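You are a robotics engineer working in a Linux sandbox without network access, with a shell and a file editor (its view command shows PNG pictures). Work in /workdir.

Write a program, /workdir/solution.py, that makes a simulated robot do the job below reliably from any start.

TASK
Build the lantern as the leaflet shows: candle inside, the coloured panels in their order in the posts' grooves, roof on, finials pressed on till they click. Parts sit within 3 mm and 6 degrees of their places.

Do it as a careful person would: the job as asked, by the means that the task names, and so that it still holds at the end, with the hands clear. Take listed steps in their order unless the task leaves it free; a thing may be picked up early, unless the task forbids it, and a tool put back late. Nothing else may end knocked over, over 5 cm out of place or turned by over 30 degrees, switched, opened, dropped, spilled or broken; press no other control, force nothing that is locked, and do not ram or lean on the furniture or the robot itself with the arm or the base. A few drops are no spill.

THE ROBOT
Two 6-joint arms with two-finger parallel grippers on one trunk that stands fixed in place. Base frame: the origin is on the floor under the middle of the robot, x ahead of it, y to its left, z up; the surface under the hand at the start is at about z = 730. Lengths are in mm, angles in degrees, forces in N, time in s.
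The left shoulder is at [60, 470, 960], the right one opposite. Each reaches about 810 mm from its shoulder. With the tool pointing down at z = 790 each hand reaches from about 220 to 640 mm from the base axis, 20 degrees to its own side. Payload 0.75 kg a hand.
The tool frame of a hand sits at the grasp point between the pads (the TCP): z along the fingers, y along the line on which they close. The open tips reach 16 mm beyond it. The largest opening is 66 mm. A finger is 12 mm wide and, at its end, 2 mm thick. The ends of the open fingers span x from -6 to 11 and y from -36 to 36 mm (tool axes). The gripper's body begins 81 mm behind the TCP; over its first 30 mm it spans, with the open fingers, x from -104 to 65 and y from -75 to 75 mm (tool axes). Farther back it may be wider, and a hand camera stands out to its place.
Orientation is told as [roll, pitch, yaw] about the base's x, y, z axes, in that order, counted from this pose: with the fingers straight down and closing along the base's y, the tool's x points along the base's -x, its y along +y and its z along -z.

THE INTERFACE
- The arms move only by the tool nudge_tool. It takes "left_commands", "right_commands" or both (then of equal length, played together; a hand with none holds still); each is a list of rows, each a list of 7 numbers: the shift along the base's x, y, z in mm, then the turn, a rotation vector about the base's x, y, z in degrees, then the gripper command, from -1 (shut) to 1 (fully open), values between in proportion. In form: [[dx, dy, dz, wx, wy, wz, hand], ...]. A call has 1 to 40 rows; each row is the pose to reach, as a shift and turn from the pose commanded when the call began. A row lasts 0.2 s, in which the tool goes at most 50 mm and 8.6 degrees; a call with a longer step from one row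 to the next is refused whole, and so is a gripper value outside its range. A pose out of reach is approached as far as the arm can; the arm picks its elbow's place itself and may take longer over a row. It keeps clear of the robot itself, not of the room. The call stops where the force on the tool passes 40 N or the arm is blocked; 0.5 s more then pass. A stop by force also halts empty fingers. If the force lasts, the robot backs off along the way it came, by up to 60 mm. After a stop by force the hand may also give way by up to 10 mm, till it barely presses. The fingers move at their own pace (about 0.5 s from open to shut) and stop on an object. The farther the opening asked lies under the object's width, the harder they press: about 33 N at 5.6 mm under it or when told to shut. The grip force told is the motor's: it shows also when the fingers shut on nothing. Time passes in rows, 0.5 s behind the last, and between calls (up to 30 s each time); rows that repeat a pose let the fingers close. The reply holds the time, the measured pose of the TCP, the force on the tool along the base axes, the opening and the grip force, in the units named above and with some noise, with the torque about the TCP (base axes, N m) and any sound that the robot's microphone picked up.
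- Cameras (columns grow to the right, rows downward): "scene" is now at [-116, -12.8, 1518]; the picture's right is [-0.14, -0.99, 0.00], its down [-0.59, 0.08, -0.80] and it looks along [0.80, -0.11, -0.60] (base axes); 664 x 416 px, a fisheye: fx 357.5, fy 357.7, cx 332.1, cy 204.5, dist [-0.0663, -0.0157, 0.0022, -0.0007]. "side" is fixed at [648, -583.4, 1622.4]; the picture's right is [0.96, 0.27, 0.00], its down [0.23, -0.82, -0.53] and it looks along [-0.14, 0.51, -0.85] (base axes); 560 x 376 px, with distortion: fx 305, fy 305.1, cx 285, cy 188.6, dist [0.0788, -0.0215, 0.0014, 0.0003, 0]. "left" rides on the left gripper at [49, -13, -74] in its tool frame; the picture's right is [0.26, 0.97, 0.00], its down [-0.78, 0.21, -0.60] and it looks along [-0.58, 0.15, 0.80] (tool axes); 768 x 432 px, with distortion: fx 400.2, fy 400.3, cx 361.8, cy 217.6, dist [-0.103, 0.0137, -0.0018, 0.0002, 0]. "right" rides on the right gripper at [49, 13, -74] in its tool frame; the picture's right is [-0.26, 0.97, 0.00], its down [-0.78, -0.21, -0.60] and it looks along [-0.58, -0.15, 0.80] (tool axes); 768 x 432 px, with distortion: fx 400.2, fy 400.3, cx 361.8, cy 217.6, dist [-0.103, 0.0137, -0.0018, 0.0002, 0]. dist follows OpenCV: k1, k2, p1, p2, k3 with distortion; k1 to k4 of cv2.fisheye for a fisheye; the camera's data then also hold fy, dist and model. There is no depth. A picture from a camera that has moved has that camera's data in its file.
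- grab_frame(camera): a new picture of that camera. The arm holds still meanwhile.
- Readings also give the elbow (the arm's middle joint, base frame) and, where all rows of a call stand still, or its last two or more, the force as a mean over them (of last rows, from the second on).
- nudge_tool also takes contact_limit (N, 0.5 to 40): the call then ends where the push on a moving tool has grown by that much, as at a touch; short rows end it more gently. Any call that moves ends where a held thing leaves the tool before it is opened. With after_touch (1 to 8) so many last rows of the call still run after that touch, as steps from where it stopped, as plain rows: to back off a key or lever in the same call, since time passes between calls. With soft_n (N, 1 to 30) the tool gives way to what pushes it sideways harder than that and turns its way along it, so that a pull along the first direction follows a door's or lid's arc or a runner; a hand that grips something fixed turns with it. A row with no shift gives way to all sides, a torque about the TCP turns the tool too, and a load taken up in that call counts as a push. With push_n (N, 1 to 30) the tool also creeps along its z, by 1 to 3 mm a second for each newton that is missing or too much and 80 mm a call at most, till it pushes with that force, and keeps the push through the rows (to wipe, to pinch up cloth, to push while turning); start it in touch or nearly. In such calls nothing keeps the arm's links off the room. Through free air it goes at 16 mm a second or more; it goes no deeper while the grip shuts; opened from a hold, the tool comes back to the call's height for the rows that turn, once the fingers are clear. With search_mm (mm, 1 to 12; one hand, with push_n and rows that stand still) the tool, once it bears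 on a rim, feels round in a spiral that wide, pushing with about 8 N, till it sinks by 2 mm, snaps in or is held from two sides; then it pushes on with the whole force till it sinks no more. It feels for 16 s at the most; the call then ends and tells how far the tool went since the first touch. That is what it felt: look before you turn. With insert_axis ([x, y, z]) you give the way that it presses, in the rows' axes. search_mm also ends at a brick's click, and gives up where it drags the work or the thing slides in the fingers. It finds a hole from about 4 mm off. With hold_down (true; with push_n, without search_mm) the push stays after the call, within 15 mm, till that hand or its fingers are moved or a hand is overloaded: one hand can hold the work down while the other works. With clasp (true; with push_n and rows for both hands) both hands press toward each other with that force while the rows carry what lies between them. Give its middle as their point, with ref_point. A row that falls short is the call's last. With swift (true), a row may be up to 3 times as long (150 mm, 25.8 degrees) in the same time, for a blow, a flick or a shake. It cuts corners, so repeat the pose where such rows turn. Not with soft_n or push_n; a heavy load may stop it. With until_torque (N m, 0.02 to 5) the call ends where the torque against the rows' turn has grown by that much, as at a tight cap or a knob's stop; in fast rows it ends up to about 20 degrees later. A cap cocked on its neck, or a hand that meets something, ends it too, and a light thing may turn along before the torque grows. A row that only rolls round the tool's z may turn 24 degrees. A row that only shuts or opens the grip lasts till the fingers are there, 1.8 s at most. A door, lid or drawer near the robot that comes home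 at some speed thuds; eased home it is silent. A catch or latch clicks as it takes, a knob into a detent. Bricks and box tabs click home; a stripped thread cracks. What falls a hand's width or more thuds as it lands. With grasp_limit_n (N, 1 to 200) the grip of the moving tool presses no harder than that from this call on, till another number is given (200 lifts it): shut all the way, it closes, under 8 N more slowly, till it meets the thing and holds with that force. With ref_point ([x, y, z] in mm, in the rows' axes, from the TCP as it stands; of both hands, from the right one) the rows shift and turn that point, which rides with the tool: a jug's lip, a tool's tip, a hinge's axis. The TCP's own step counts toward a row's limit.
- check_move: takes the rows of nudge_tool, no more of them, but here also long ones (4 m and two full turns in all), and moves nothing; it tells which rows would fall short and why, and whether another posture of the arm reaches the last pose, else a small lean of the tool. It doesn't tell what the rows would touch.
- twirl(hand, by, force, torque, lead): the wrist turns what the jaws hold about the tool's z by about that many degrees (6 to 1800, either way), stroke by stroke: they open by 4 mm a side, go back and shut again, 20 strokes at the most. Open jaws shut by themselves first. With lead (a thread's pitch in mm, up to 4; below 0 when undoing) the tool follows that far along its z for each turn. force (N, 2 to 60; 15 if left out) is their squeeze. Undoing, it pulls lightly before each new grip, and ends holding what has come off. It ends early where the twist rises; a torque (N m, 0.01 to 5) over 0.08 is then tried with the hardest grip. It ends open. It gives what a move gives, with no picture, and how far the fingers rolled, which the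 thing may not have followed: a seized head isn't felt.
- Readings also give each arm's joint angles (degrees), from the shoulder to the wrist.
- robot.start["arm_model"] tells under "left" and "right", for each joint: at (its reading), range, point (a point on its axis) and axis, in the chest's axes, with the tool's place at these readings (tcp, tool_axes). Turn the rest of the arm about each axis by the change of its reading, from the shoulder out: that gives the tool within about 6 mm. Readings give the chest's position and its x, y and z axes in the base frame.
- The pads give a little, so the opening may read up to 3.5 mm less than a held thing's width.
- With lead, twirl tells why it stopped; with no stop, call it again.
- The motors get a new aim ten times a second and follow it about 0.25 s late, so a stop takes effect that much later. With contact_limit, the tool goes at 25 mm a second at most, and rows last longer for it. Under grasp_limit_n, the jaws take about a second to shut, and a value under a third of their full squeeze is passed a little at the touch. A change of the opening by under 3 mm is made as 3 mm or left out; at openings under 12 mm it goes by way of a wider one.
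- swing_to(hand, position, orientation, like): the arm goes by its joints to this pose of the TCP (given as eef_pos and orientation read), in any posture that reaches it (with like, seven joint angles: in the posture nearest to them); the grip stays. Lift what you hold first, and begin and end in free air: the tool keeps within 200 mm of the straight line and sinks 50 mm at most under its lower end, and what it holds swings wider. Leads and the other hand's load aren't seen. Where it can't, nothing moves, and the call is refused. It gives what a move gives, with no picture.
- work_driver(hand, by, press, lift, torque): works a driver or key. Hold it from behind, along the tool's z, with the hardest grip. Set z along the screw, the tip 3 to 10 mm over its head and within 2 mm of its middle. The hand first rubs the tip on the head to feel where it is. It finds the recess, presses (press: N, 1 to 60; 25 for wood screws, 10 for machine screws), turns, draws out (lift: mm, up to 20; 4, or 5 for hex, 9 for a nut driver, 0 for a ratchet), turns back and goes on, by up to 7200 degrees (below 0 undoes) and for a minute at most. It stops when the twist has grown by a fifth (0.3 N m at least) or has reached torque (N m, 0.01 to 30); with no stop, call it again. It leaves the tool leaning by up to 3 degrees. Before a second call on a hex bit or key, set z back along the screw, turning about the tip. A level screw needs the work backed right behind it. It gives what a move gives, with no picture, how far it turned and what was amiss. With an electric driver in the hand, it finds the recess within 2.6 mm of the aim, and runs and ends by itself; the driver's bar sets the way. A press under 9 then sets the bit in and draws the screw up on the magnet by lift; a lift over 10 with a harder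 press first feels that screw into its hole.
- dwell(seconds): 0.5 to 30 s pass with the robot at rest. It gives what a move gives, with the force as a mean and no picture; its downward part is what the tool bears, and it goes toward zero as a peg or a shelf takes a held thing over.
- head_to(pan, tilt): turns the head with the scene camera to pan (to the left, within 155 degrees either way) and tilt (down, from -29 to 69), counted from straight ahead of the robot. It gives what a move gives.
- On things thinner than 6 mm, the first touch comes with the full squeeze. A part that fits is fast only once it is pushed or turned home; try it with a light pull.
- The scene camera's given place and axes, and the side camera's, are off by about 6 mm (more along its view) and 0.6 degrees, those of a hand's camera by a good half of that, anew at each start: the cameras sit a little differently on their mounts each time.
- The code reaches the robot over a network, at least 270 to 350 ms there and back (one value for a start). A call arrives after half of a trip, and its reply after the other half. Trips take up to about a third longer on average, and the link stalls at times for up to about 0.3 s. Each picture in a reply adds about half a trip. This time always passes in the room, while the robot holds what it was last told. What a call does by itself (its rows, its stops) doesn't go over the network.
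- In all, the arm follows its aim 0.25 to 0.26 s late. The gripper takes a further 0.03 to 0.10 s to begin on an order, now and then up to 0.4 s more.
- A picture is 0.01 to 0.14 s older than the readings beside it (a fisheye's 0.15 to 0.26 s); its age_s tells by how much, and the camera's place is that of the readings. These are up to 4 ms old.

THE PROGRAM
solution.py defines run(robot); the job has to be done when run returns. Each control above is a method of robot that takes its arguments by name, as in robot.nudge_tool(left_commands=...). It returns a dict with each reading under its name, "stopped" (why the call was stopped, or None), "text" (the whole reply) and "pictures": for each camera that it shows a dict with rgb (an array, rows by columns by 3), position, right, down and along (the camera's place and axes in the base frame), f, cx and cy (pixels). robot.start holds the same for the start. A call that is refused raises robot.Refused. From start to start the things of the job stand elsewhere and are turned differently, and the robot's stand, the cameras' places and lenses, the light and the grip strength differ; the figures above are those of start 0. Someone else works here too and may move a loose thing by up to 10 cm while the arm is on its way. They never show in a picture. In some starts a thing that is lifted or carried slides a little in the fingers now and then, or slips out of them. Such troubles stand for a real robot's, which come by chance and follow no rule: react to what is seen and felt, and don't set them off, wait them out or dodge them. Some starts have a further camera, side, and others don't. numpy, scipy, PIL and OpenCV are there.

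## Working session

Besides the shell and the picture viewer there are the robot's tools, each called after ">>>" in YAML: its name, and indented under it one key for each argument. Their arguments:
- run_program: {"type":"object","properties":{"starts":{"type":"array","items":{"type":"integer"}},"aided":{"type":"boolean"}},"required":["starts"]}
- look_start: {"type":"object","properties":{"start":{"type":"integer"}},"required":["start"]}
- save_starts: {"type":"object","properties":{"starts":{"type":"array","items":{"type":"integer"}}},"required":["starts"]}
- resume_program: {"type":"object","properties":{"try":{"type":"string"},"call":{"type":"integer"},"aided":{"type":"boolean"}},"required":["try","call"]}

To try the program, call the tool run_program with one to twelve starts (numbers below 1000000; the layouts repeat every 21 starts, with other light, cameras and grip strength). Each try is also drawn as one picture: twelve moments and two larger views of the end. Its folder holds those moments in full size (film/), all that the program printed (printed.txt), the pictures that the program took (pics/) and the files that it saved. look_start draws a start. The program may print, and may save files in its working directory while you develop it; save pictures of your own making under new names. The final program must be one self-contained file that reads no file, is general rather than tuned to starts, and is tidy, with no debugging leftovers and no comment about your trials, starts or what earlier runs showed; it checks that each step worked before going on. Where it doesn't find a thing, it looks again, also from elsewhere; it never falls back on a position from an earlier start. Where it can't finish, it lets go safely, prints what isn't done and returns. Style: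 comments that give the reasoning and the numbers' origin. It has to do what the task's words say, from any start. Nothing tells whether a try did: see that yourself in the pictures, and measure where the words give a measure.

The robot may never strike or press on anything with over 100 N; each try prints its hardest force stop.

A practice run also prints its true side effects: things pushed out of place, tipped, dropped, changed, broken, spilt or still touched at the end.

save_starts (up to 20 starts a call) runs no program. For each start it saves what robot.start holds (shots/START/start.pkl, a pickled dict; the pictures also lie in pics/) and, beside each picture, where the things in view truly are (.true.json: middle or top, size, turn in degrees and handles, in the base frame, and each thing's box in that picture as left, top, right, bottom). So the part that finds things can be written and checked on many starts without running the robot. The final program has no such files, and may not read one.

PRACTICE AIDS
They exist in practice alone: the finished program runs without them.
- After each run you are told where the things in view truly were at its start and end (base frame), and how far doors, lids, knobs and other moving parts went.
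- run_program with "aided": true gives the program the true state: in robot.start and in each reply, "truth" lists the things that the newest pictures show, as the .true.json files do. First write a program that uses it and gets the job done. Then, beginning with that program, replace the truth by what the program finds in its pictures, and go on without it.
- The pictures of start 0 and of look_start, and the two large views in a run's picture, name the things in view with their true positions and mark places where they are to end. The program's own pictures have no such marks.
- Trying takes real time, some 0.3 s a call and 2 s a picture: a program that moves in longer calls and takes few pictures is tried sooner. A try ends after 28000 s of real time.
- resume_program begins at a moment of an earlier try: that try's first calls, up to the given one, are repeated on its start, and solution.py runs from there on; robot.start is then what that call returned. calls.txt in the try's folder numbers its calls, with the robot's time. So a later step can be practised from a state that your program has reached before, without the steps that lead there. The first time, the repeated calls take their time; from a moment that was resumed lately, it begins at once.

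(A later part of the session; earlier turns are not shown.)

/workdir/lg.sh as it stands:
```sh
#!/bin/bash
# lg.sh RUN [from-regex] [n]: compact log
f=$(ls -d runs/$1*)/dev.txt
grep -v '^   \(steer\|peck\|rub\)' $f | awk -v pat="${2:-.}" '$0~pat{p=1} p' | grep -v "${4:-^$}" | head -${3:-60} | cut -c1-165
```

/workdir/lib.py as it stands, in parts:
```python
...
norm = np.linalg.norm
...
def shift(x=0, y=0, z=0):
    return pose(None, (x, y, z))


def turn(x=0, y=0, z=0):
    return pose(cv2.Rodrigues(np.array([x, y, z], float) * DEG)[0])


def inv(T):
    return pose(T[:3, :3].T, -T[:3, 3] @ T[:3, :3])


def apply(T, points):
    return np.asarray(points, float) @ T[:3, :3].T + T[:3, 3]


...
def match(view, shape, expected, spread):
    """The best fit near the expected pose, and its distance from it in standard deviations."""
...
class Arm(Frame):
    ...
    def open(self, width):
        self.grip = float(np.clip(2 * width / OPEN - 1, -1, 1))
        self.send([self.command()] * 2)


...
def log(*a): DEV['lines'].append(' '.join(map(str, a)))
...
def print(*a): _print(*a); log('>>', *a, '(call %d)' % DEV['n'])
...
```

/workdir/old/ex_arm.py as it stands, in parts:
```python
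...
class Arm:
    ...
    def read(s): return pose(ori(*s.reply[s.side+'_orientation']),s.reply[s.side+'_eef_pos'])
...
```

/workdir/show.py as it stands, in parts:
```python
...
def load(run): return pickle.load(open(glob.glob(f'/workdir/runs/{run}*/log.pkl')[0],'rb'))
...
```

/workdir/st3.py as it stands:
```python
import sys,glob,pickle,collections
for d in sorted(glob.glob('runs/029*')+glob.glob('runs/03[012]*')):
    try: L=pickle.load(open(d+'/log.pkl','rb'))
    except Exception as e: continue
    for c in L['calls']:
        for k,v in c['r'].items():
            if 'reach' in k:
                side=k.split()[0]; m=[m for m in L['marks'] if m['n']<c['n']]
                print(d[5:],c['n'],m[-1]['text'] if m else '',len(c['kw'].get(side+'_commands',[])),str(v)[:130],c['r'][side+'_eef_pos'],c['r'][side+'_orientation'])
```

```bash
cd /workdir; ls -la runs/032_start132/ | head; sed -i 's/    try: L=pickle/    if "032_start132" in d: continue\n    try: L=pickle/' st3.py; python3 st3.py | cut -c1-230 | head -40
```

```text
total 2072
drwxr-xr-x  4 agent agent    4096 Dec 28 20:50 .
drwxr-xr-x 93 agent agent    4096 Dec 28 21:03 ..
-rw-r--r--  1 agent agent 1127442 Jan  1  1970 calls.txt
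drwxr-xr-x  2 agent agent    4096 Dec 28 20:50 film
-rw-r--r--  1 agent agent  873977 Jan  1  1970 film.png
drwxr-xr-x  2 agent agent    4096 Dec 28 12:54 pics
-rw-r--r--  1 agent agent       0 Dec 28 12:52 printed.txt
-rw-r--r--  1 agent agent   96937 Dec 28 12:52 solution.py
030_start120 550 set_in yellow panel 7 row 7 (row 7: joint 5 at its end (1 is at the shoulder); short by 4.0 mm and 1.0 degrees) [312.9, -58.4, 998.9] [3.5, 44.1, 5.4]
030_start120 555 set_in yellow panel 1 row 1 (row 1: joint 5 at its end (1 is at the shoulder); short by 4.0 mm and 1.0 degrees) [312.3, -55.5, 995.8] [2.9, 44.8, 4.3]
032_start131 710 set_in roof 1 row 1 (row 1: the arm is stretched; short by 6.0 mm and 0.0 degrees) [316.6, -13.9, 959.0] [1.7, 15.2, 81.9]
032_start131 724 set_in roof 5 row 1 (row 1: joint 5 at its end (1 is at the shoulder); short by 6.0 mm and 0.0 degrees) [307.6, -28.8, 955.8] [1.2, 21.9, 82.4]
032_start131 725 set_in roof 5 row 1 (row 1: joint 5 at its end (1 is at the shoulder); short by 4.0 mm and 0.0 degrees) [307.7, -28.2, 958.4] [1.1, 21.5, 82.4]
032_start131 726 set_in roof 4 row 1 (row 1: joint 5 at its end (1 is at the shoulder); short by 5.0 mm and 0.0 degrees) [307.6, -27.8, 958.7] [1.1, 21.4, 82.4]
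032_start131 727 set_in roof 5 row 1 (row 1: joint 5 at its end (1 is at the shoulder); short by 4.0 mm and 0.0 degrees) [307.6, -27.7, 959.0] [1.1, 21.4, 82.4]
032_start131 728 set_in roof 4 row 1 (row 1: joint 5 at its end (1 is at the shoulder); short by 4.0 mm and 0.0 degrees) [308.0, -27.6, 958.9] [0.8, 21.4, 82.3]
032_start131 732 set_in roof 5 row 2 (row 2: joint 5 at its end (1 is at the shoulder); short by 6.0 mm and 0.0 degrees) [308.2, -25.7, 955.8] [1.2, 21.0, 82.6]
032_start131 733 set_in roof 4 row 1 (row 1: joint 5 at its end (1 is at the shoulder); short by 4.0 mm and 0.0 degrees) [308.6, -25.8, 955.8] [1.2, 21.0, 82.6]
032_start131 734 set_in roof 4 row 1 (row 1: joint 5 at its end (1 is at the shoulder); short by 4.0 mm and 0.0 degrees) [308.8, -25.1, 955.8] [1.1, 20.8, 82.6]
032_start131 735 set_in roof 4 row 1 (row 1: joint 5 at its end (1 is at the shoulder); short by 3.0 mm and 0.0 degrees) [309.0, -25.0, 955.8] [1.1, 20.7, 82.7]
032_start131 736 set_in roof 5 row 2 (row 2: joint 5 at its end (1 is at the shoulder); short by 7.0 mm and 1.0 degrees) [309.6, -24.9, 955.7] [1.2, 20.6, 82.7]
032_start131 737 set_in roof 4 row 1 (row 1: joint 5 at its end (1 is at the shoulder); short by 3.0 mm and 0.0 degrees) [309.8, -24.9, 955.7] [1.1, 20.6, 82.8]
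032_start131 738 set_in roof 5 row 1 (row 1: joint 5 at its end (1 is at the shoulder); short by 3.0 mm and 0.0 degrees) [310.0, -24.8, 955.7] [1.1, 20.6, 82.8]
032_start131 739 set_in roof 14 row 2 (row 2: joint 5 at its end (1 is at the shoulder); short by 6.0 mm and 0.0 degrees) [310.4, -24.8, 955.9] [1.0, 20.5, 82.7]
032_start131 740 set_in roof 5 row 1 (row 1: joint 5 at its end (1 is at the shoulder); short by 3.0 mm and 0.0 degrees) [310.4, -24.7, 955.9] [0.9, 20.5, 82.7]
032_start131 741 set_in roof 4 row 1 (row 1: joint 5 at its end (1 is at the shoulder); short by 3.0 mm and 0.0 degrees) [310.5, -24.5, 955.9] [0.9, 20.4, 82.8]
032_start131 742 set_in roof 5 row 1 (row 1: joint 5 at its end (1 is at the shoulder); short by 3.0 mm and 0.0 degrees) [310.6, -24.1, 956.0] [1.0, 20.3, 82.9]
032_start131 743 set_in roof 4 row 1 (row 1: joint 5 at its end (1 is at the shoulder); short by 4.0 mm and 0.0 degrees) [310.7, -23.9, 956.0] [1.0, 20.2, 82.9]
032_start131 744 set_in roof 4 row 1 (row 1: joint 5 at its end (1 is at the shoulder); short by 4.0 mm and 0.0 degrees) [310.7, -23.3, 955.9] [1.0, 20.0, 82.8]
032_start131 745 set_in roof 5 row 2 (row 2: joint 5 at its end (1 is at the shoulder); short by 5.0 mm and 1.0 degrees) [310.8, -20.6, 956.2] [1.0, 19.1, 82.6]
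032_start131 749 set_in roof 7 row 1 (row 1: joint 5 at its end (1 is at the shoulder); short by 6.0 mm and 0.0 degrees) [311.7, -20.2, 956.2] [1.0, 18.8, 82.6]
032_start131 751 set_in roof 2 row 2 (row 2: joint 5 at its end (1 is at the shoulder); short by 5.0 mm and 0.0 degrees) [313.3, -24.0, 956.8] [1.2, 19.6, 82.6]
032_start131 753 set_in roof 2 row 2 (row 2: joint 5 at its end (1 is at the shoulder); short by 5.0 mm and 0.0 degrees) [310.5, -25.5, 955.7] [1.4, 20.5, 83.0]
032_start131 755 set_in roof 1 row 1 (row 1: joint 5 at its end (1 is at the shoulder); short by 3.0 mm and 1.0 degrees) [311.0, -23.3, 961.0] [1.1, 19.3, 82.9]
032_start131 756 set_in roof 5 row 5 (row 5: joint 5 at its end (1 is at the shoulder); short by 6.0 mm and 0.0 degrees) [310.0, -23.5, 962.4] [1.0, 19.4, 82.6]
032_start131 757 set_in roof 3 row 3 (row 3: joint 5 at its end (1 is at the shoulder); short by 4.0 mm and 0.0 degrees) [307.8, -22.9, 964.6] [1.7, 19.1, 83.0]
032_start131 761 set_in roof 4 row 2 (row 2: joint 5 at its end (1 is at the shoulder); short by 7.0 mm and 0.0 degrees) [311.2, -25.5, 966.9] [1.4, 19.1, 83.3]
032_start131 762 set_in roof 4 row 1 (row 1: joint 5 at its end (1 is at the shoulder); short by 4.0 mm and 0.0 degrees) [311.2, -25.0, 966.2] [1.4, 19.1, 83.3]
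032_start131 763 set_in roof 6 row 2 (row 2: joint 5 at its end (1 is at the shoulder); short by 6.0 mm and 1.0 degrees) [311.1, -23.8, 960.3] [1.8, 19.2, 83.5]
032_start131 764 set_in roof 4 row 1 (row 1: joint 5 at its end (1 is at the shoulder); short by 3.0 mm and 1.0 degrees) [310.9, -23.7, 961.4] [1.9, 19.0, 83.5]
032_start131 765 set_in roof 4 row 1 (row 1: joint 5 at its end (1 is at the shoulder); short by 4.0 mm and 1.0 degrees) [311.3, -23.7, 961.0] [1.9, 19.0, 83.6]
032_start131 769 set_in roof 4 row 1 (row 1: joint 5 at its end (1 is at the shoulder); short by 3.0 mm and 0.0 degrees) [313.9, -25.5, 955.0] [1.3, 20.0, 83.5]
032_start131 770 set_in roof 3 row 1 (row 1: joint 5 at its end (1 is at the shoulder); short by 4.0 mm and 0.0 degrees) [313.9, -25.3, 955.0] [1.3, 20.0, 83.5]
032_start131 771 set_in roof 3 row 1 (row 1: joint 5 at its end (1 is at the shoulder); short by 4.0 mm and 0.0 degrees) [314.0, -24.6, 955.4] [1.3, 19.8, 83.4]
032_start131 772 set_in roof 3 row 1 (row 1: joint 5 at its end (1 is at the shoulder); short by 4.0 mm and 0.0 degrees) [313.9, -24.6, 955.2] [1.3, 19.8, 83.4]
032_start131 773 set_in roof 4 row 1 (row 1: joint 5 at its end (1 is at the shoulder); short by 3.0 mm and 0.0 degrees) [314.1, -24.1, 955.3] [1.3, 19.7, 83.5]
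032_start131 774 set_in roof 5 row 2 (row 2: joint 5 at its end (1 is at the shoulder); short by 5.0 mm and 1.0 degrees) [314.3, -23.6, 955.3] [1.2, 19.5, 83.5]
032_start131 775 set_in roof 4 row 1 (row 1: joint 5 at its end (1 is at the shoulder); short by 3.0 mm and 0.0 degrees) [314.9, -22.9, 955.5] [1.1, 19.3, 83.5]
```

```bash
cd /workdir; cat t2.py; cat t3.py | head -30; cat det_test.py | head -30
```

```text
from det_test import *
L=load(sys.argv[1])
for i in map(int,sys.argv[2:]):
    rig,v=case(L,i); base=rig.parts[0]; roof=rig.parts[1]; B=inv(base.world())
    P=[p for p in rig.parts if p.kind is POST]; P.sort(key=lambda p:heading(p.at()-base.at()))
    tips=np.array([p.at(z=PIN_TOP) for p in P]); R=inv(roof.world())
    r=apply(R,tips); b=apply(B,tips)
    print(i,'pins in base',(b[:,:2]-50*np.sign(b[:,:2])).round(1).tolist(),'in roof',(r-np.c_[50*np.sign(r[:,:2]),np.zeros(4)]).round(0).tolist())
from det_test import *
from show import draw
L=load(sys.argv[1]); ims=[]
for i in map(int,sys.argv[2:]):
    p=L['pics'][i]; d=[d for d in p['fits'] if d['name']=='finial'][-1]; c=([767,431]-d['uv'].mean(0)).astype(int)
    box=(max(c[0]-45,0),max(c[1]-40,0),c[0]+45,c[1]+60)
    p=dict(p,fits=[d for d in p['fits'] if d['name']!='whole']); ims.append(draw(p,i,4.2,box))
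tl.sheet(ims,4,'v/a.png')
from lib import *
from builtins import print
from show import load, rgb
import glob,os,tl,sys
def case(run,i):
    L=load(run) if isinstance(run,str) else run; p=L['pics'][i]; rig=thaw(p['state']); v=View(dict(p['meta'],rgb=rgb(p)))
    v.camera=dict(scene=rig.head,left=rig.left.camera,right=rig.right.camera)[p['cam'][0]]
    for q in rig.parts:
        if 'known' in vars(q): q.lost=not vars(q).pop('known'); q.searches=0
        if q.kind is PANEL: q.shape=panel_shape(dict(r=RED,g=GREEN,b=BLUE,y=BRASS)[q.name[0]])
    if not hasattr(rig,'whole'): rig.whole=Frame(rig.belief)
    rig.spots=SPOTS; rig.surveyed=True
    DEV['truth']=p['truth'] or []; DEV['lines'].clear()
    return rig,v
```

```bash
cd /workdir; python3 - <<'E'
import pickle
L=pickle.load(open('runs/032_start131/log.pkl','rb'))
for m in L['marks']: print(m['n'],m['text'],end='; ')
p=[p for p in L['pics'] if p['truth']][-1]
for t in p['truth']:
    if 'post' in t['name'] or 'roof' in t['name']: print(t)
E
```

```text
2 fetch_base ; 31 fetch_base ; 42 take holder; 60 set_in holder; 92 take candle; 106 set_in candle; 134 take post; 162 set_in post; 196 take post; 212 set_in post; 253 take post; 269 set_in post; 306 take post; 330 set_in post; 362 take blue panel; 384 set_in blue panel; 433 take green panel; 453 set_in green panel; 499 take yellow panel; 514 set_in yellow panel; 586 take red panel; 605 set_in red panel; 650 take roof; 664 set_in roof; 845 set_in roof; 846 set_in roof; 906 take finial; 925 set_in finial; 951 press_home finial; 968 take finial; 983 set_in finial; 1013 press_home finial; 1034 take finial; 1057 set_in finial; 1083 press_home finial; 1107 take finial; 1125 set_in finial; 1152 press_home finial; 1171 done; {'name': 'grooved post', 'centre': [266.0, 38.0, 813.0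], 'size': [18.0, 18.0, 147.0], 'yaw': -90.0, 'tilt': 0, 'foot_top_z': [739.0, 886.0]}
{'name': 'grooved post', 'centre': [367.0, -62.0, 813.0], 'size': [18.0, 18.0, 147.0], 'yaw': 90.0, 'tilt': 0, 'foot_top_z': [739.0, 886.0]}
{'name': 'grooved post', 'centre': [267.0, -62.0, 812.0], 'size': [18.0, 18.0, 147.0], 'yaw': 0.0, 'tilt': 0, 'foot_top_z': [739.0, 886.0]}
{'name': 'grooved post', 'centre': [367.0, 38.0, 812.0], 'size': [18.0, 18.0, 147.0], 'yaw': -180.0, 'tilt': 0, 'foot_top_z': [739.0, 886.0]}
{'name': 'domed roof', 'centre': [317.0, -12.0, 897.0], 'size': [138.0, 138.0, 60.0], 'yaw': 0.0, 'tilt': 0, 'foot_top_z': [867.0, 927.0]}
```

```bash
cd /workdir; cat > st4.py <<'E'
import sys,glob,re
# per run: calls spent per step, pecks
for d in sorted(sum([glob.glob('runs/%s*'%a) for a in sys.argv[1:]],[])):
    try: L=open(d+'/dev.txt').read().split('\n')
    except Exception: continue
    out=[];cur=None
    for l in L:
        m=re.match(r'== call (\d+) t (\d+): (\S+) ?(.*)',l)
        if m:
            if m[3]=='set_in': cur=[m[4][:2],0]; out.append(cur)
            else: cur=None
        elif cur and l.startswith('   peck'): cur[1]+=1
    tr=[l[12:50] for l in L if l.startswith('>> Trouble')]
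    print(d[5:].replace('start',''),' '.join('%s%d'%tuple(o) for o in out),'|',len(tr),tr[:2])
E
python3 st4.py 029 030 031 032 | cut -c1-220
```

```text
029_106 ho1 ca1 po1 po1 po1 po1 bl1 gr2 ye1 re1 ro1 fi1 fi2 fi1 fi1 | 1 ['the finial is not where it was (call 7']
029_109 ho1 ca1 po1 po1 po1 po1 bl2 gr1 ye1 re1 ro1 fi1 fi1 fi1 fi1 | 0 []
029_110 ho1 ca1 po1 po1 po1 po1 bl1 gr1 ye1 re1 ro1 fi1 fi1 fi2 fi1 | 2 ['the candle is not where it was (call 8', 'the yellow panel is not where it was (']
029_111 ho1 ca1 po1 po1 po1 po2 bl1 gr1 ye1 re1 ro1 fi1 fi1 fi1 fi1 | 0 []
029_112 ho1 ca1 po1 po1 po2 po1 bl1 gr2 ye1 re2 ro1 fi1 fi1 fi1 fi1 | 1 ['the holder is not where it was (call 4']
029_113 ho1 ca1 po1 po1 po1 po1 bl1 gr1 ye1 re1 ro1 fi1 fi1 fi1 fi1 | 0 []
030_114 ho1 ca1 po1 po1 po1 po1 bl1 gr1 ye1 re1 ro6 fi1 fi1 fi1 fi3 | 2 ['the holder is not where it was (call 4', 'the yellow panel is not where it was (']
030_115 ho1 ca1 po1 po1 po2 po1 bl2 gr2 ye1 re1 ro1 fi1 fi1 fi1 fi1 | 2 ['the base is not where it was (call 12)', 'the blue panel is not where it was (ca']
030_116 ho1 ca1 po3 po1 po1 po1 bl1 gr1 ye1 re1 ro2 fi1 fi1 fi3 fi1 | 0 []
030_117 ho1 ca1 po1 po1 po3 po1 bl1 gr1 ye1 re1 ro1 fi2 fi1 fi1 fi1 | 1 ['the base is not where it was (call 12)']
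030_118 ho1 ca1 po5 po1 po1 po1 bl1 gr1 ye1 re1 re0 re0 re0 re0 re0 re2 | 8 ['the red panel sticks (call 699)', 'the right hand has no free way (call 7']
030_119 ho1 ca1 po1 po1 po1 po1 bl1 gr1 ye2 re1 ro1 fi1 fi1 fi1 fi1 | 0 []
030_120 ho1 ca1 po1 po2 po1 po1 bl1 gr1 ye3 ye0 ye0 ye3 ye0 ye1 re1 ro1 fi1 fi1 fi1 fi1 | 3 ['the yellow panel does not sit right (c', 'the base is not where it was (call 614']
030_122 ho1 ca2 po1 po1 po1 po1 bl1 gr1 ye1 re1 ro1 fi1 fi1 fi1 fi1 | 0 []
030_123 ho1 ca1 po1 po1 po1 po1 bl1 gr1 ye2 re1 ro2 fi1 fi2 fi1 fi1 | 1 ['the base is not where it was (call 12)']
030_124 ho1 ca1 po1 po1 po1 po1 bl1 gr1 ye1 re1 ro1 fi1 fi1 fi1 fi1 | 1 ['the yellow panel is not where it was (']
030_125 ho1 ca1 po1 po1 po1 po1 bl1 gr1 ye2 re1 ro1 fi1 fi1 fi1 fi1 | 0 []
030_126 ho2 ca1 po1 po2 po1 po1 bl1 gr1 ye1 re1 ro1 fi1 fi1 fi1 fi1 | 1 ['the yellow panel is not where it was (']
031_118 ho1 ca1 po1 po1 po1 po1 bl2 gr3 gr5 ye5 re2 ro1 fi1 | 9 ['the green panel does not sit right (ca', 'a finial did not click (call 972)']
031_120 ho1 ca1 po1 po2 po1 po1 bl2 gr4 ye2 re4 ro1 fi4 fi2 fi1 fi1 | 0 []
031_123 ho1 ca1 po1 po1 po2 po1 bl3 gr2 ye2 re2 ro1 fi1 fi2 fi1 fi1 | 0 []
031_127 ho1 ca1 po1 po1 po1 po1 bl6 gr2 ye2 re2 ro1 fi1 fi1 fi1 fi1 | 1 ['the left hand has no free way (call 24']
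032_118 ho0 | 8 ['the holder is not where it was (call 6', 'the left hand has no free way (call 73']
032_128 ho1 ca1 po1 po1 po2 po1 bl2 gr2 ye2 re2 ro1 fi2 fi1 fi1 fi1 | 0 []
032_129 ho1 ca1 po1 po1 po1 po1 bl2 gr4 ye2 re2 ro2 fi1 fi1 fi1 fi1 | 0 []
032_130  | 0 []
032_131 ho1 ca1 po1 po1 po1 po1 bl2 gr2 ye4 re2 ro8 ro0 ro3 fi1 fi1 fi1 fi1 | 1 ['the roof did not go in (call 845)']
032_133 ho1 ca1 po1 po1 po3 po2 bl2 gr2 ye2 re2 ro1 fi2 fi1 fi8 fi0 fi8 fi0 fi2 fi1 | 3 ['the finial is not where it was (call 7', 'the finial did not go in (call 1035)']
032_134 ho1 ca2 po1 po1 po1 po2 bl2 gr2 ye2 re2 ro1 fi1 fi1 fi1 fi1 | 0 []
032_135 ho1 ca1 po1 po2 po1 po2 bl2 gr2 ye2 re2 ro1 fi2 fi1 fi1 fi1 | 1 ['the finial is not where it was (call 7']
032_136 ho1 ca1 po1 po1 po1 po1 bl2 gr2 ye2 re2 ro2 fi1 fi2 fi1 fi1 | 0 []
032_137 ho1 ca3 po1 po1 po1 po1 bl4 gr2 ye2 re3 ro1 fi2 fi1 fi2 fi1 | 0 []
032_138 ho3 ca1 po1 po1 po1 po1 bl2 gr2 ye3 re3 ro5 fi1 fi1 fi2 fi2 | 1 ['the yellow panel is not where it was (']
```

```bash
cd /workdir; ./lg.sh 032_start138 'set_in roof' 200 'pic ' | head -40; ./lg.sh 030_start114 'set_in roof' 200 'pic ' | head -36
```

```text
== call 774 t 1305: set_in roof
   watch off [-0.8 -0.8 39.9 -0.3  0.7 -0.5] h 40.7 a 1.7 F [0.1 2.4 0.9] call 776
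   look off [-0.3 -1.9 39.5  0.6  0.4 -1. ] h 40.4 a 3.0 F [0.1 2.4 0.9] call 778
   look off [ 3.2 -0.9 23.5  0.  -0.4  0.2] h 23.8 a 3.5 F [2.2 2.3 1.5] call 783
   look off [ 0.3 -2.7 14.7 -4.3  1.1 -0.3] h 19.5 a 3.1 F [3.4 6.9 2.9] call 792
   look off [ 0.8 -4.8 35.5 -4.3  1.3 -0.1] h 40.5 a 5.1 F [ -5.9 -10.6  -4.8] call 796
   look off [ 1.1  0.9 26.6  0.1  0.1  0.2] h 26.8 a 1.7 F [ 4.8 11.  -0.7] call 803
   look off [ 1.3 -2.5 17.  -2.9 -0.  -0.2] h 19.6 a 3.0 F [ 6.5 10.4  1.1] call 811
   look off [ 4.  -3.8 33.5 -2.9  0.   0. ] h 36.1 a 5.5 F [-1.7 -2.9 -5.8] call 815
   look off [ 0.5 -2.3 21.6  0.2  0.4 -0. ] h 22.1 a 2.4 F [ 4.8  9.4 -0.2] call 820
   look off [ 1.5  1.6 14.1  6.8 -0.7 -0.9] h 20.6 a 3.0 F [5.5 7.6 2.2] call 827
   look off [ 2.2  3.  37.6  6.4 -0.5 -0.8] h 43.6 a 4.4 F [-2.  -3.5 -5.1] call 831
   look off [ 0.1 -2.1 17.7 -0.3 -0.   0. ] h 17.9 a 2.2 F [3.3 6.3 0.5] call 837
   look off [ 2.6 -0.6 18.7 -0.1  0.3 -0.1] h 19.0 a 2.8 F [4.4 6.4 5.4] call 843
   look off [ 3.6 -0.4 29.9  0.1  0.6 -0. ] h 30.5 a 3.7 F [ -5.8 -11.6  -4.1] call 847
   look off [ 1.1 -1.4 23.5  0.3 -0.1  0.2] h 23.9 a 2.0 F [ 7.6 12.4 -0.2] call 855
   look off [ 1.3  0.  14.9  1.  -0.6 -0.1] h 16.3 a 1.3 F [ 1.3  3.5 -2.2] call 862
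   look off [ 2.2 -0.2  5.3 -0.2  0.1  0.1] h 5.6 a 2.3 F [0.4 3.4 1.1] call 867
  RESULT roof [0.7 0.3 0.3]
== call 875 t 1440: take finial
  plan finial [474. 118. 734.] -> [266.  37. 875.] left lean 0 pads [ 0.  0. 13.] yaws -15 -60 12.9s
  grip 16.2 32.7 call 895
== call 898 t 1486: set_in finial
   watch off [ 8.  -4.6 38.9 -1.1  1.4 -0.4] h 38.9 a 9.2 F [0.2 0.1 3. ] call 901
   look off [ 7.  -4.1 36.2 -1.   2.5 -0.4] h 36.2 a 8.1 F [0.2 0.1 3. ] call 903
   look off [-0.4 -2.2 17.4  0.2  0.1 -0.2] h 17.4 a 2.2 F [ 0.8 -2.4  2.7] call 910
   look off [-0.2 -0.1  5.3  1.2  1.  -0.1] h 5.3 a 0.2 F [ 0.6 -3.2  0.2] call 919
  RESULT finial [0.4 0.9 0.7]
== call 927 t 1537: press_home finial
   [call 943] heard snap stopped None
   [call 944] heard None stopped stopped in row 5 (left hand): the held thing left the tool; the commanded pose is now the measured one
   [call 946] heard None stopped stopped in row 4 (left hand): the held thing left the tool; the commanded pose is now the measured one
  PRESS [ 0  1  2  2  1  2  3  3  4 12 16 17 20 23  1 17  2  0] clicks 1
== call 947 t 1567: take finial
  plan finial [524. 119. 739.] -> [267. -66. 874.] left lean 10 pads [ 0.  0. 13.] yaws -45 -60 6.9s
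  grip 16.2 33.3 call 960
== call 964 t 1599: set_in finial
   watch off [-0.4 -3.4 38.2 -0.8 -0.7  0.3] h 38.2 a 3.4 F [ 2.1 -4.7 -1.4] call 966
   look off [ 0.9 -5.2 38.2  0.6 -0.5  0.4] h 38.2 a 5.3 F [ 2.1 -4.7 -1.4] call 968
   look off [-0.2 -1.9 18.3 -0.   0.3  0. ] h 18.3 a 1.9 F [ 1.4 -2.8  2.1] call 973
== call 608 t 1118: set_in roof
   watch off [ 0.3  0.9 47.2  0.2  0.4 -0.8] h 47.7 a 1.9 F [ 0.1  0.1 -0.4] call 610
   look off [ 0.1 -4.2 46.9  0.1 -0.2 -1.4] h 47.1 a 5.6 F [ 0.1  0.1 -0.4] call 612
   look off [ 0.5  1.8 26.7  0.6 -0.2  0.1] h 27.3 a 1.9 F [2.2 4.6 1.2] call 620
   look off [ 1.   1.6 19.3  0.7 -0.2  0.1] h 20.0 a 2.0 F [2.2 3.3 1.4] call 632
   look off [ 2.3  1.3 29.5  0.8 -0.1 -0. ] h 30.3 a 2.7 F [ 0.1  0.8 -5.5] call 635
   look off [ 2.1 -0.9 25.9  0.3 -0.3  0.3] h 26.4 a 2.6 F [-1.5 -2.2 -1.4] call 641
   look off [ 0.2 -2.1 13.8 -5.1  1.8  0.1] h 19.5 a 2.4 F [3.5 5.1 1.1] call 651
   look off [-0.7 -2.1 24.4 -5.1  1.7  0.2] h 30.0 a 2.6 F [-0.4  0.5 -5.9] call 654
   look off [ 2.3 -0.9 24.9  0.1 -0.2  0.1] h 25.1 a 2.6 F [ 2.8  3.3 -1.3] call 658
   look off [ 1.6 -1.  20.2 -0.1 -0.1  0. ] h 20.4 a 1.9 F [5.8 8.1 6.8] call 666
   look off [ 2.  -0.6 28.6 -0.2 -0.2  0.1] h 28.9 a 2.2 F [ 0.4 -0.4 -6.4] call 669
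   look off [ 0.2  0.1 26.   0.2  0.   0.1] h 26.2 a 0.3 F [1.3 3.  0.8] call 673
   look off [ 0.2 -2.7 12.  -6.5  2.  -0.1] h 19.0 a 3.1 F [1.8 1.6 1.9] call 682
   look off [-2.4 -1.6 20.9 -6.5  2.4  0. ] h 28.3 a 3.3 F [-0.1  0.9 -5.6] call 685
   look off [ 0.4 -3.2 25.1  0.6 -0.4  0. ] h 25.9 a 3.2 F [0.9 0.4 0.9] call 691
   look off [ 0.2 -2.2 14.5 -4.2  1.4 -0.1] h 19.2 a 2.4 F [1. 3. 1.] call 698
   look off [-1.8 -1.9 20.5 -4.1  1.3  0.2] h 25.0 a 2.9 F [ 0.3  0.4 -6.2] call 701
   look off [ 3.1 -2.2 25.1  0.4 -0.4 -0.1] h 25.7 a 4.0 F [1.7 1.9 0.7] call 706
   look off [ 0.8 -0.8 11.1  0.5 -0.6 -0.2] h 12.0 a 1.3 F [0.5 1.4 0. ] call 715
  RESULT roof [1.1 1.4 0.4]
== call 725 t 1270: take finial
  plan finial [471. 126. 738.] -> [284.  34. 874.] left lean 0 pads [ 0.  0. 13.] yaws -45 -65 27.9s
  grip 16.3 33.1 call 743
== call 744 t 1325: set_in finial
   watch off [-0.2 -3.9 37.2 -0.5 -0.5  0.2] h 37.2 a 3.9 F [0.9 0.  2.1] call 747
   look off [ 1.  -6.  33.1 -0.3 -1.4  0.5] h 33.1 a 6.1 F [0.9 0.  2.1] call 749
   look off [-0.7 -1.5 14.2  0.3  0.4  0.1] h 14.2 a 1.6 F [ 1.2 -1.4  2.1] call 754
   look off [-0.3 -0.3  6.3  0.4  1.   0.1] h 6.3 a 0.4 F [ 1.8 -2.3  2.2] call 762
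  RESULT finial [0.8 1.5 0.7]
== call 770 t 1371: press_home finial
   [call 788] heard snap stopped None
   [call 789] heard None stopped stopped in row 6 (left hand): the held thing left the tool; the commanded pose is now the measured one
  PRESS [-2  4  3  2 -1 -1 -1  2  3 13 16 17 19 22 25  2 -2  0] clicks 1
== call 791 t 1400: take finial
  plan finial [523. 126. 738.] -> [383.  25. 875.] left lean 5 pads [ 0.  0. 13.] yaws -45 -36 13.2s
```

```bash
cd /workdir; cat > st5.py <<'E'
from det_test import *
for d in sorted(sum([glob.glob('runs/%s*'%a) for a in sys.argv[1:]],[])):
    try: L=pickle.load(open(d+'/log.pkl','rb'))
    except Exception: continue
    M=[m for m in L['marks'] if m['text']=='set_in roof']
    if not M: continue
    n=M[0]['n']; T={}
    for p in L['pics']:
        if n<p['n']<n+8 and p['truth']:
            for t in p['truth']:
                if 'post' in t['name']: T[(t['centre'][0]>320,t['centre'][1]>-12)]=t
    b=[t for p in L['pics'] if p['n']<n+8 and p['truth'] for t in p['truth'] if 'base' in t['name']][-1]
    B=inv(shift(*b['centre'])@turn(z=(b['yaw']+45)%90-45))
    o=[]
    for k in sorted(T):
        c=apply(B,T[k]['centre'])[:2]; o.append('%s t%d'%((c-50*np.sign(c)).round().astype(int),T[k]['tilt']))
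    print(d[5:].replace('start',''),' '.join(o))
E
python3 st5.py 029 030 031 032
```

```text
029_106 [0 0] t0 [0 1] t0 [0 0] t0 [0 0] t0
029_109 [1 0] t0 [0 0] t0 [1 1] t0 [0 1] t0
029_110 [1 0] t0 [-1  0] t0 [1 1] t0 [0 1] t0
029_111 [ 0 -1] t0 [0 0] t0 [0 0] t0 [0 0] t0
029_112 [1 0] t0 [0 1] t0 [0 1] t0 [0 0] t0
029_113 [ 1 -1] t0 [ 0 -1] t0 [1 0] t0 [-1  1] t0
030_114 [-1 -1] t0 [-1  0] t0 [ 0 -1] t0 [0 0] t0
030_115 [0 1] t0 [1 1] t0 [0 0] t0 [1 0] t0
030_116 [1 0] t0 [0 0] t0 [1 0] t0 [0 1] t0
030_117 [0 0] t0 [0 1] t0 [0 0] t0 [0 0] t0
030_119 [0 0] t0 [0 0] t0 [ 0 -1] t0 [ 1 -1] t0
030_120 [ 0 -1] t0 [-1  0] t0 [1 0] t0 [0 1] t0
030_122 [1 0] t0 [0 0] t0 [ 0 -1] t0 [1 0] t0
030_123 [ 1 -1] t0 [ 0 -1] t0 [1 0] t0 [0 0] t0
030_124 [0 0] t0 [0 0] t0 [0 0] t0 [0 0] t0
030_125 [0 0] t0 [0 1] t0 [0 0] t0 [-1  0] t0
030_126 [ 0 -1] t0 [-1 -1] t0 [0 0] t0 [-1  0] t0
031_118 [0 1] t0 [0 1] t0 [0 0] t0 [  8 100] t90
031_120 [0 0] t0 [-1  0] t0 [0 1] t0 [-1  0] t0
031_123 [-1  0] t0 [0 0] t0 [0 0] t0 [0 0] t0
031_127 [ 0 -1] t0 [0 0] t0 [1 0] t0 [0 0] t0
032_128 [ 0 -1] t0 [0 0] t0 [1 0] t0 [0 0] t0
032_129 [1 0] t0 [0 0] t0 [1 1] t0 [0 1] t0
032_131 [1 0] t0 [0 0] t0 [1 1] t0 [1 1] t0
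032_133 [0 1] t0 [1 1] t0 [0 0] t0 [1 0] t0
032_134 [0 0] t0 [0 0] t0 [0 0] t0 [0 0] t0
032_135 [-1  1] t0 [0 1] t0 [0 0] t0 [0 1] t0
032_136 [ 0 -1] t0 [-1  0] t0 [0 0] t0 [0 0] t0
032_137 [1 0] t0 [0 0] t0 [1 0] t0 [0 1] t0
032_138 [0 0] t0 [0 0] t0 [ 1 -1] t0 [1 0] t0
```

```bash
cd /workdir; cat > st6.py <<'E'
from det_test import *
import collections
C=collections.Counter(); ex=collections.defaultdict(list)
for d in sorted(sum([glob.glob('runs/%s*'%a) for a in sys.argv[1:]],[])):
    if '118' in d: continue
    try: L=pickle.load(open(d+'/log.pkl','rb'))
    except Exception: continue
    b=None
    for p in L['pics']:
        if not p['truth']: continue
        m=[m for m in L['marks'] if m['n']<p['n']]
        if not m: continue
        m=m[-1]; bb=[t for t in p['truth'] if 'base' in t['name']]
        if not bb: continue
        b=bb[0]; B=inv(shift(*b['centre'])@turn(z=(b['yaw']+45)%90-45))
        first=p is [q for q in L['pics'] if q['n']>m['n']][0]
        for t in p['truth']:
            if 'post' in t['name'] and t['centre'][2]<815:
                c=apply(B,t['centre'])[:2]; o=c-50*np.sign(c)
                if norm(o)<12:
                    k=(m['text'].split()[0]+' '+m['text'].split()[-1] if first else 'other',t['tilt'],int(round(np.abs(o).max()))); C[k]+=1
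                    if t['tilt'] or k[2]>1: ex[k].append((d[5:],p['i']))
for k in sorted(C): print(k,C[k],sorted(set(ex[k]))[:3] if k in ex else '')
E
python3 st6.py 029 030 031 032 | cut -c1-170
```

```text
('other', 0, 0) 5048 
('other', 0, 1) 7130 
('other', 0, 2) 5 [('030_start123', 162), ('030_start123', 163), ('030_start123', 168)]
('other', 1, 0) 79 [('029_start109', 98), ('029_start109', 121), ('029_start111', 115)]
('other', 1, 1) 279 [('029_start106', 81), ('029_start106', 84), ('029_start106', 92)]
('other', 1, 2) 83 [('029_start106', 95), ('029_start106', 141), ('029_start106', 142)]
('other', 1, 3) 1 [('032_start131', 156)]
('other', 2, 1) 3 [('030_start116', 143), ('030_start116', 144), ('032_start136', 101)]
('other', 2, 2) 41 [('029_start111', 127), ('030_start114', 120), ('030_start114', 137)]
('other', 2, 3) 32 [('029_start106', 99), ('029_start109', 124), ('030_start114', 121)]
('other', 2, 4) 2 [('030_start114', 97), ('030_start115', 118)]
('other', 3, 2) 5 [('029_start111', 127), ('030_start115', 95), ('030_start120', 116)]
('other', 3, 3) 12 [('029_start111', 128), ('030_start114', 149), ('030_start114', 150)]
('other', 3, 4) 8 [('029_start113', 117), ('030_start114', 122), ('030_start114', 149)]
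('other', 4, 3) 1 [('030_start120', 149)]
('other', 4, 4) 3 [('029_start109', 124), ('030_start120', 124), ('030_start120', 150)]
('other', 4, 5) 6 [('029_start111', 127), ('030_start114', 122), ('030_start120', 116)]
('other', 5, 5) 4 [('029_start111', 128), ('029_start113', 117), ('030_start120', 151)]
('other', 5, 6) 1 [('030_start120', 149)]
('other', 6, 7) 3 [('030_start120', 150), ('030_start120', 151), ('030_start120', 152)]
('other', 6, 8) 1 [('030_start120', 139)]
('other', 7, 8) 1 [('030_start120', 110)]
('other', 8, 9) 1 [('030_start120', 111)]
('other', 9, 10) 1 [('030_start120', 110)]
('other', 10, 12) 1 [('030_start120', 111)]
('press_home finial', 0, 0) 194 
('press_home finial', 0, 1) 249 
('press_home finial', 1, 1) 1 [('032_start135', 181)]
('set_in finial', 0, 0) 195 
('set_in finial', 0, 1) 272 
('set_in finial', 1, 0) 3 [('030_start115', 182), ('031_start120', 208), ('032_start135', 174)]
('set_in finial', 1, 1) 2 [('032_start131', 225), ('032_start136', 169)]
('set_in panel', 0, 0) 203 
('set_in panel', 0, 1) 273 
('set_in post', 0, 0) 68 
('set_in post', 0, 1) 106 
('set_in roof', 0, 0) 49 
('set_in roof', 0, 1) 71 
('take finial', 0, 0) 196 
('take finial', 0, 1) 275 
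('take finial', 1, 0) 3 [('030_start115', 180), ('031_start120', 206), ('032_start135', 172)]
('take finial', 1, 1) 2 [('032_start131', 223), ('032_start136', 167)]
('take panel', 0, 0) 212 
('take panel', 0, 1) 280 
('take post', 0, 0) 68 
('take post', 0, 1) 106 
('take roof', 0, 0) 46 
('take roof', 0, 1) 70 
```

```bash
cd /workdir; grep -h -B3 -A2 'stopped stopped' runs/032_start136/dev.txt | grep -v 'left the tool' | grep -B3 -A2 'stopped in' | cut -c1-200 | head -30; grep -c 'force' runs/03[012]*/dev.txt | grep -v ':0'
```

```text
  RESULT finial [ 0.4 -0.5  2. ]
== call 929 t 1588: press_home finial
   pic 178 finial: True found 0.88 surprise 1.0 n 78 move [ 0.1 -1.4  0.1 -0.8 -0.5  0. ] 
   [call 945] heard snap stopped stopped in row 1 (right hand): the force on the tool passed its limit at 40 N (the readings are from after the stop); the commanded pose is now the measured one
  PRESS [ 1  1  3  2  4  1  1 -1  2  2  3 14 17 20  0  0] clicks 3
== call 946 t 1613: take finial
runs/030_start124/dev.txt:1
runs/031_start118/dev.txt:8
runs/032_start131/dev.txt:1
runs/032_start136/dev.txt:1
```

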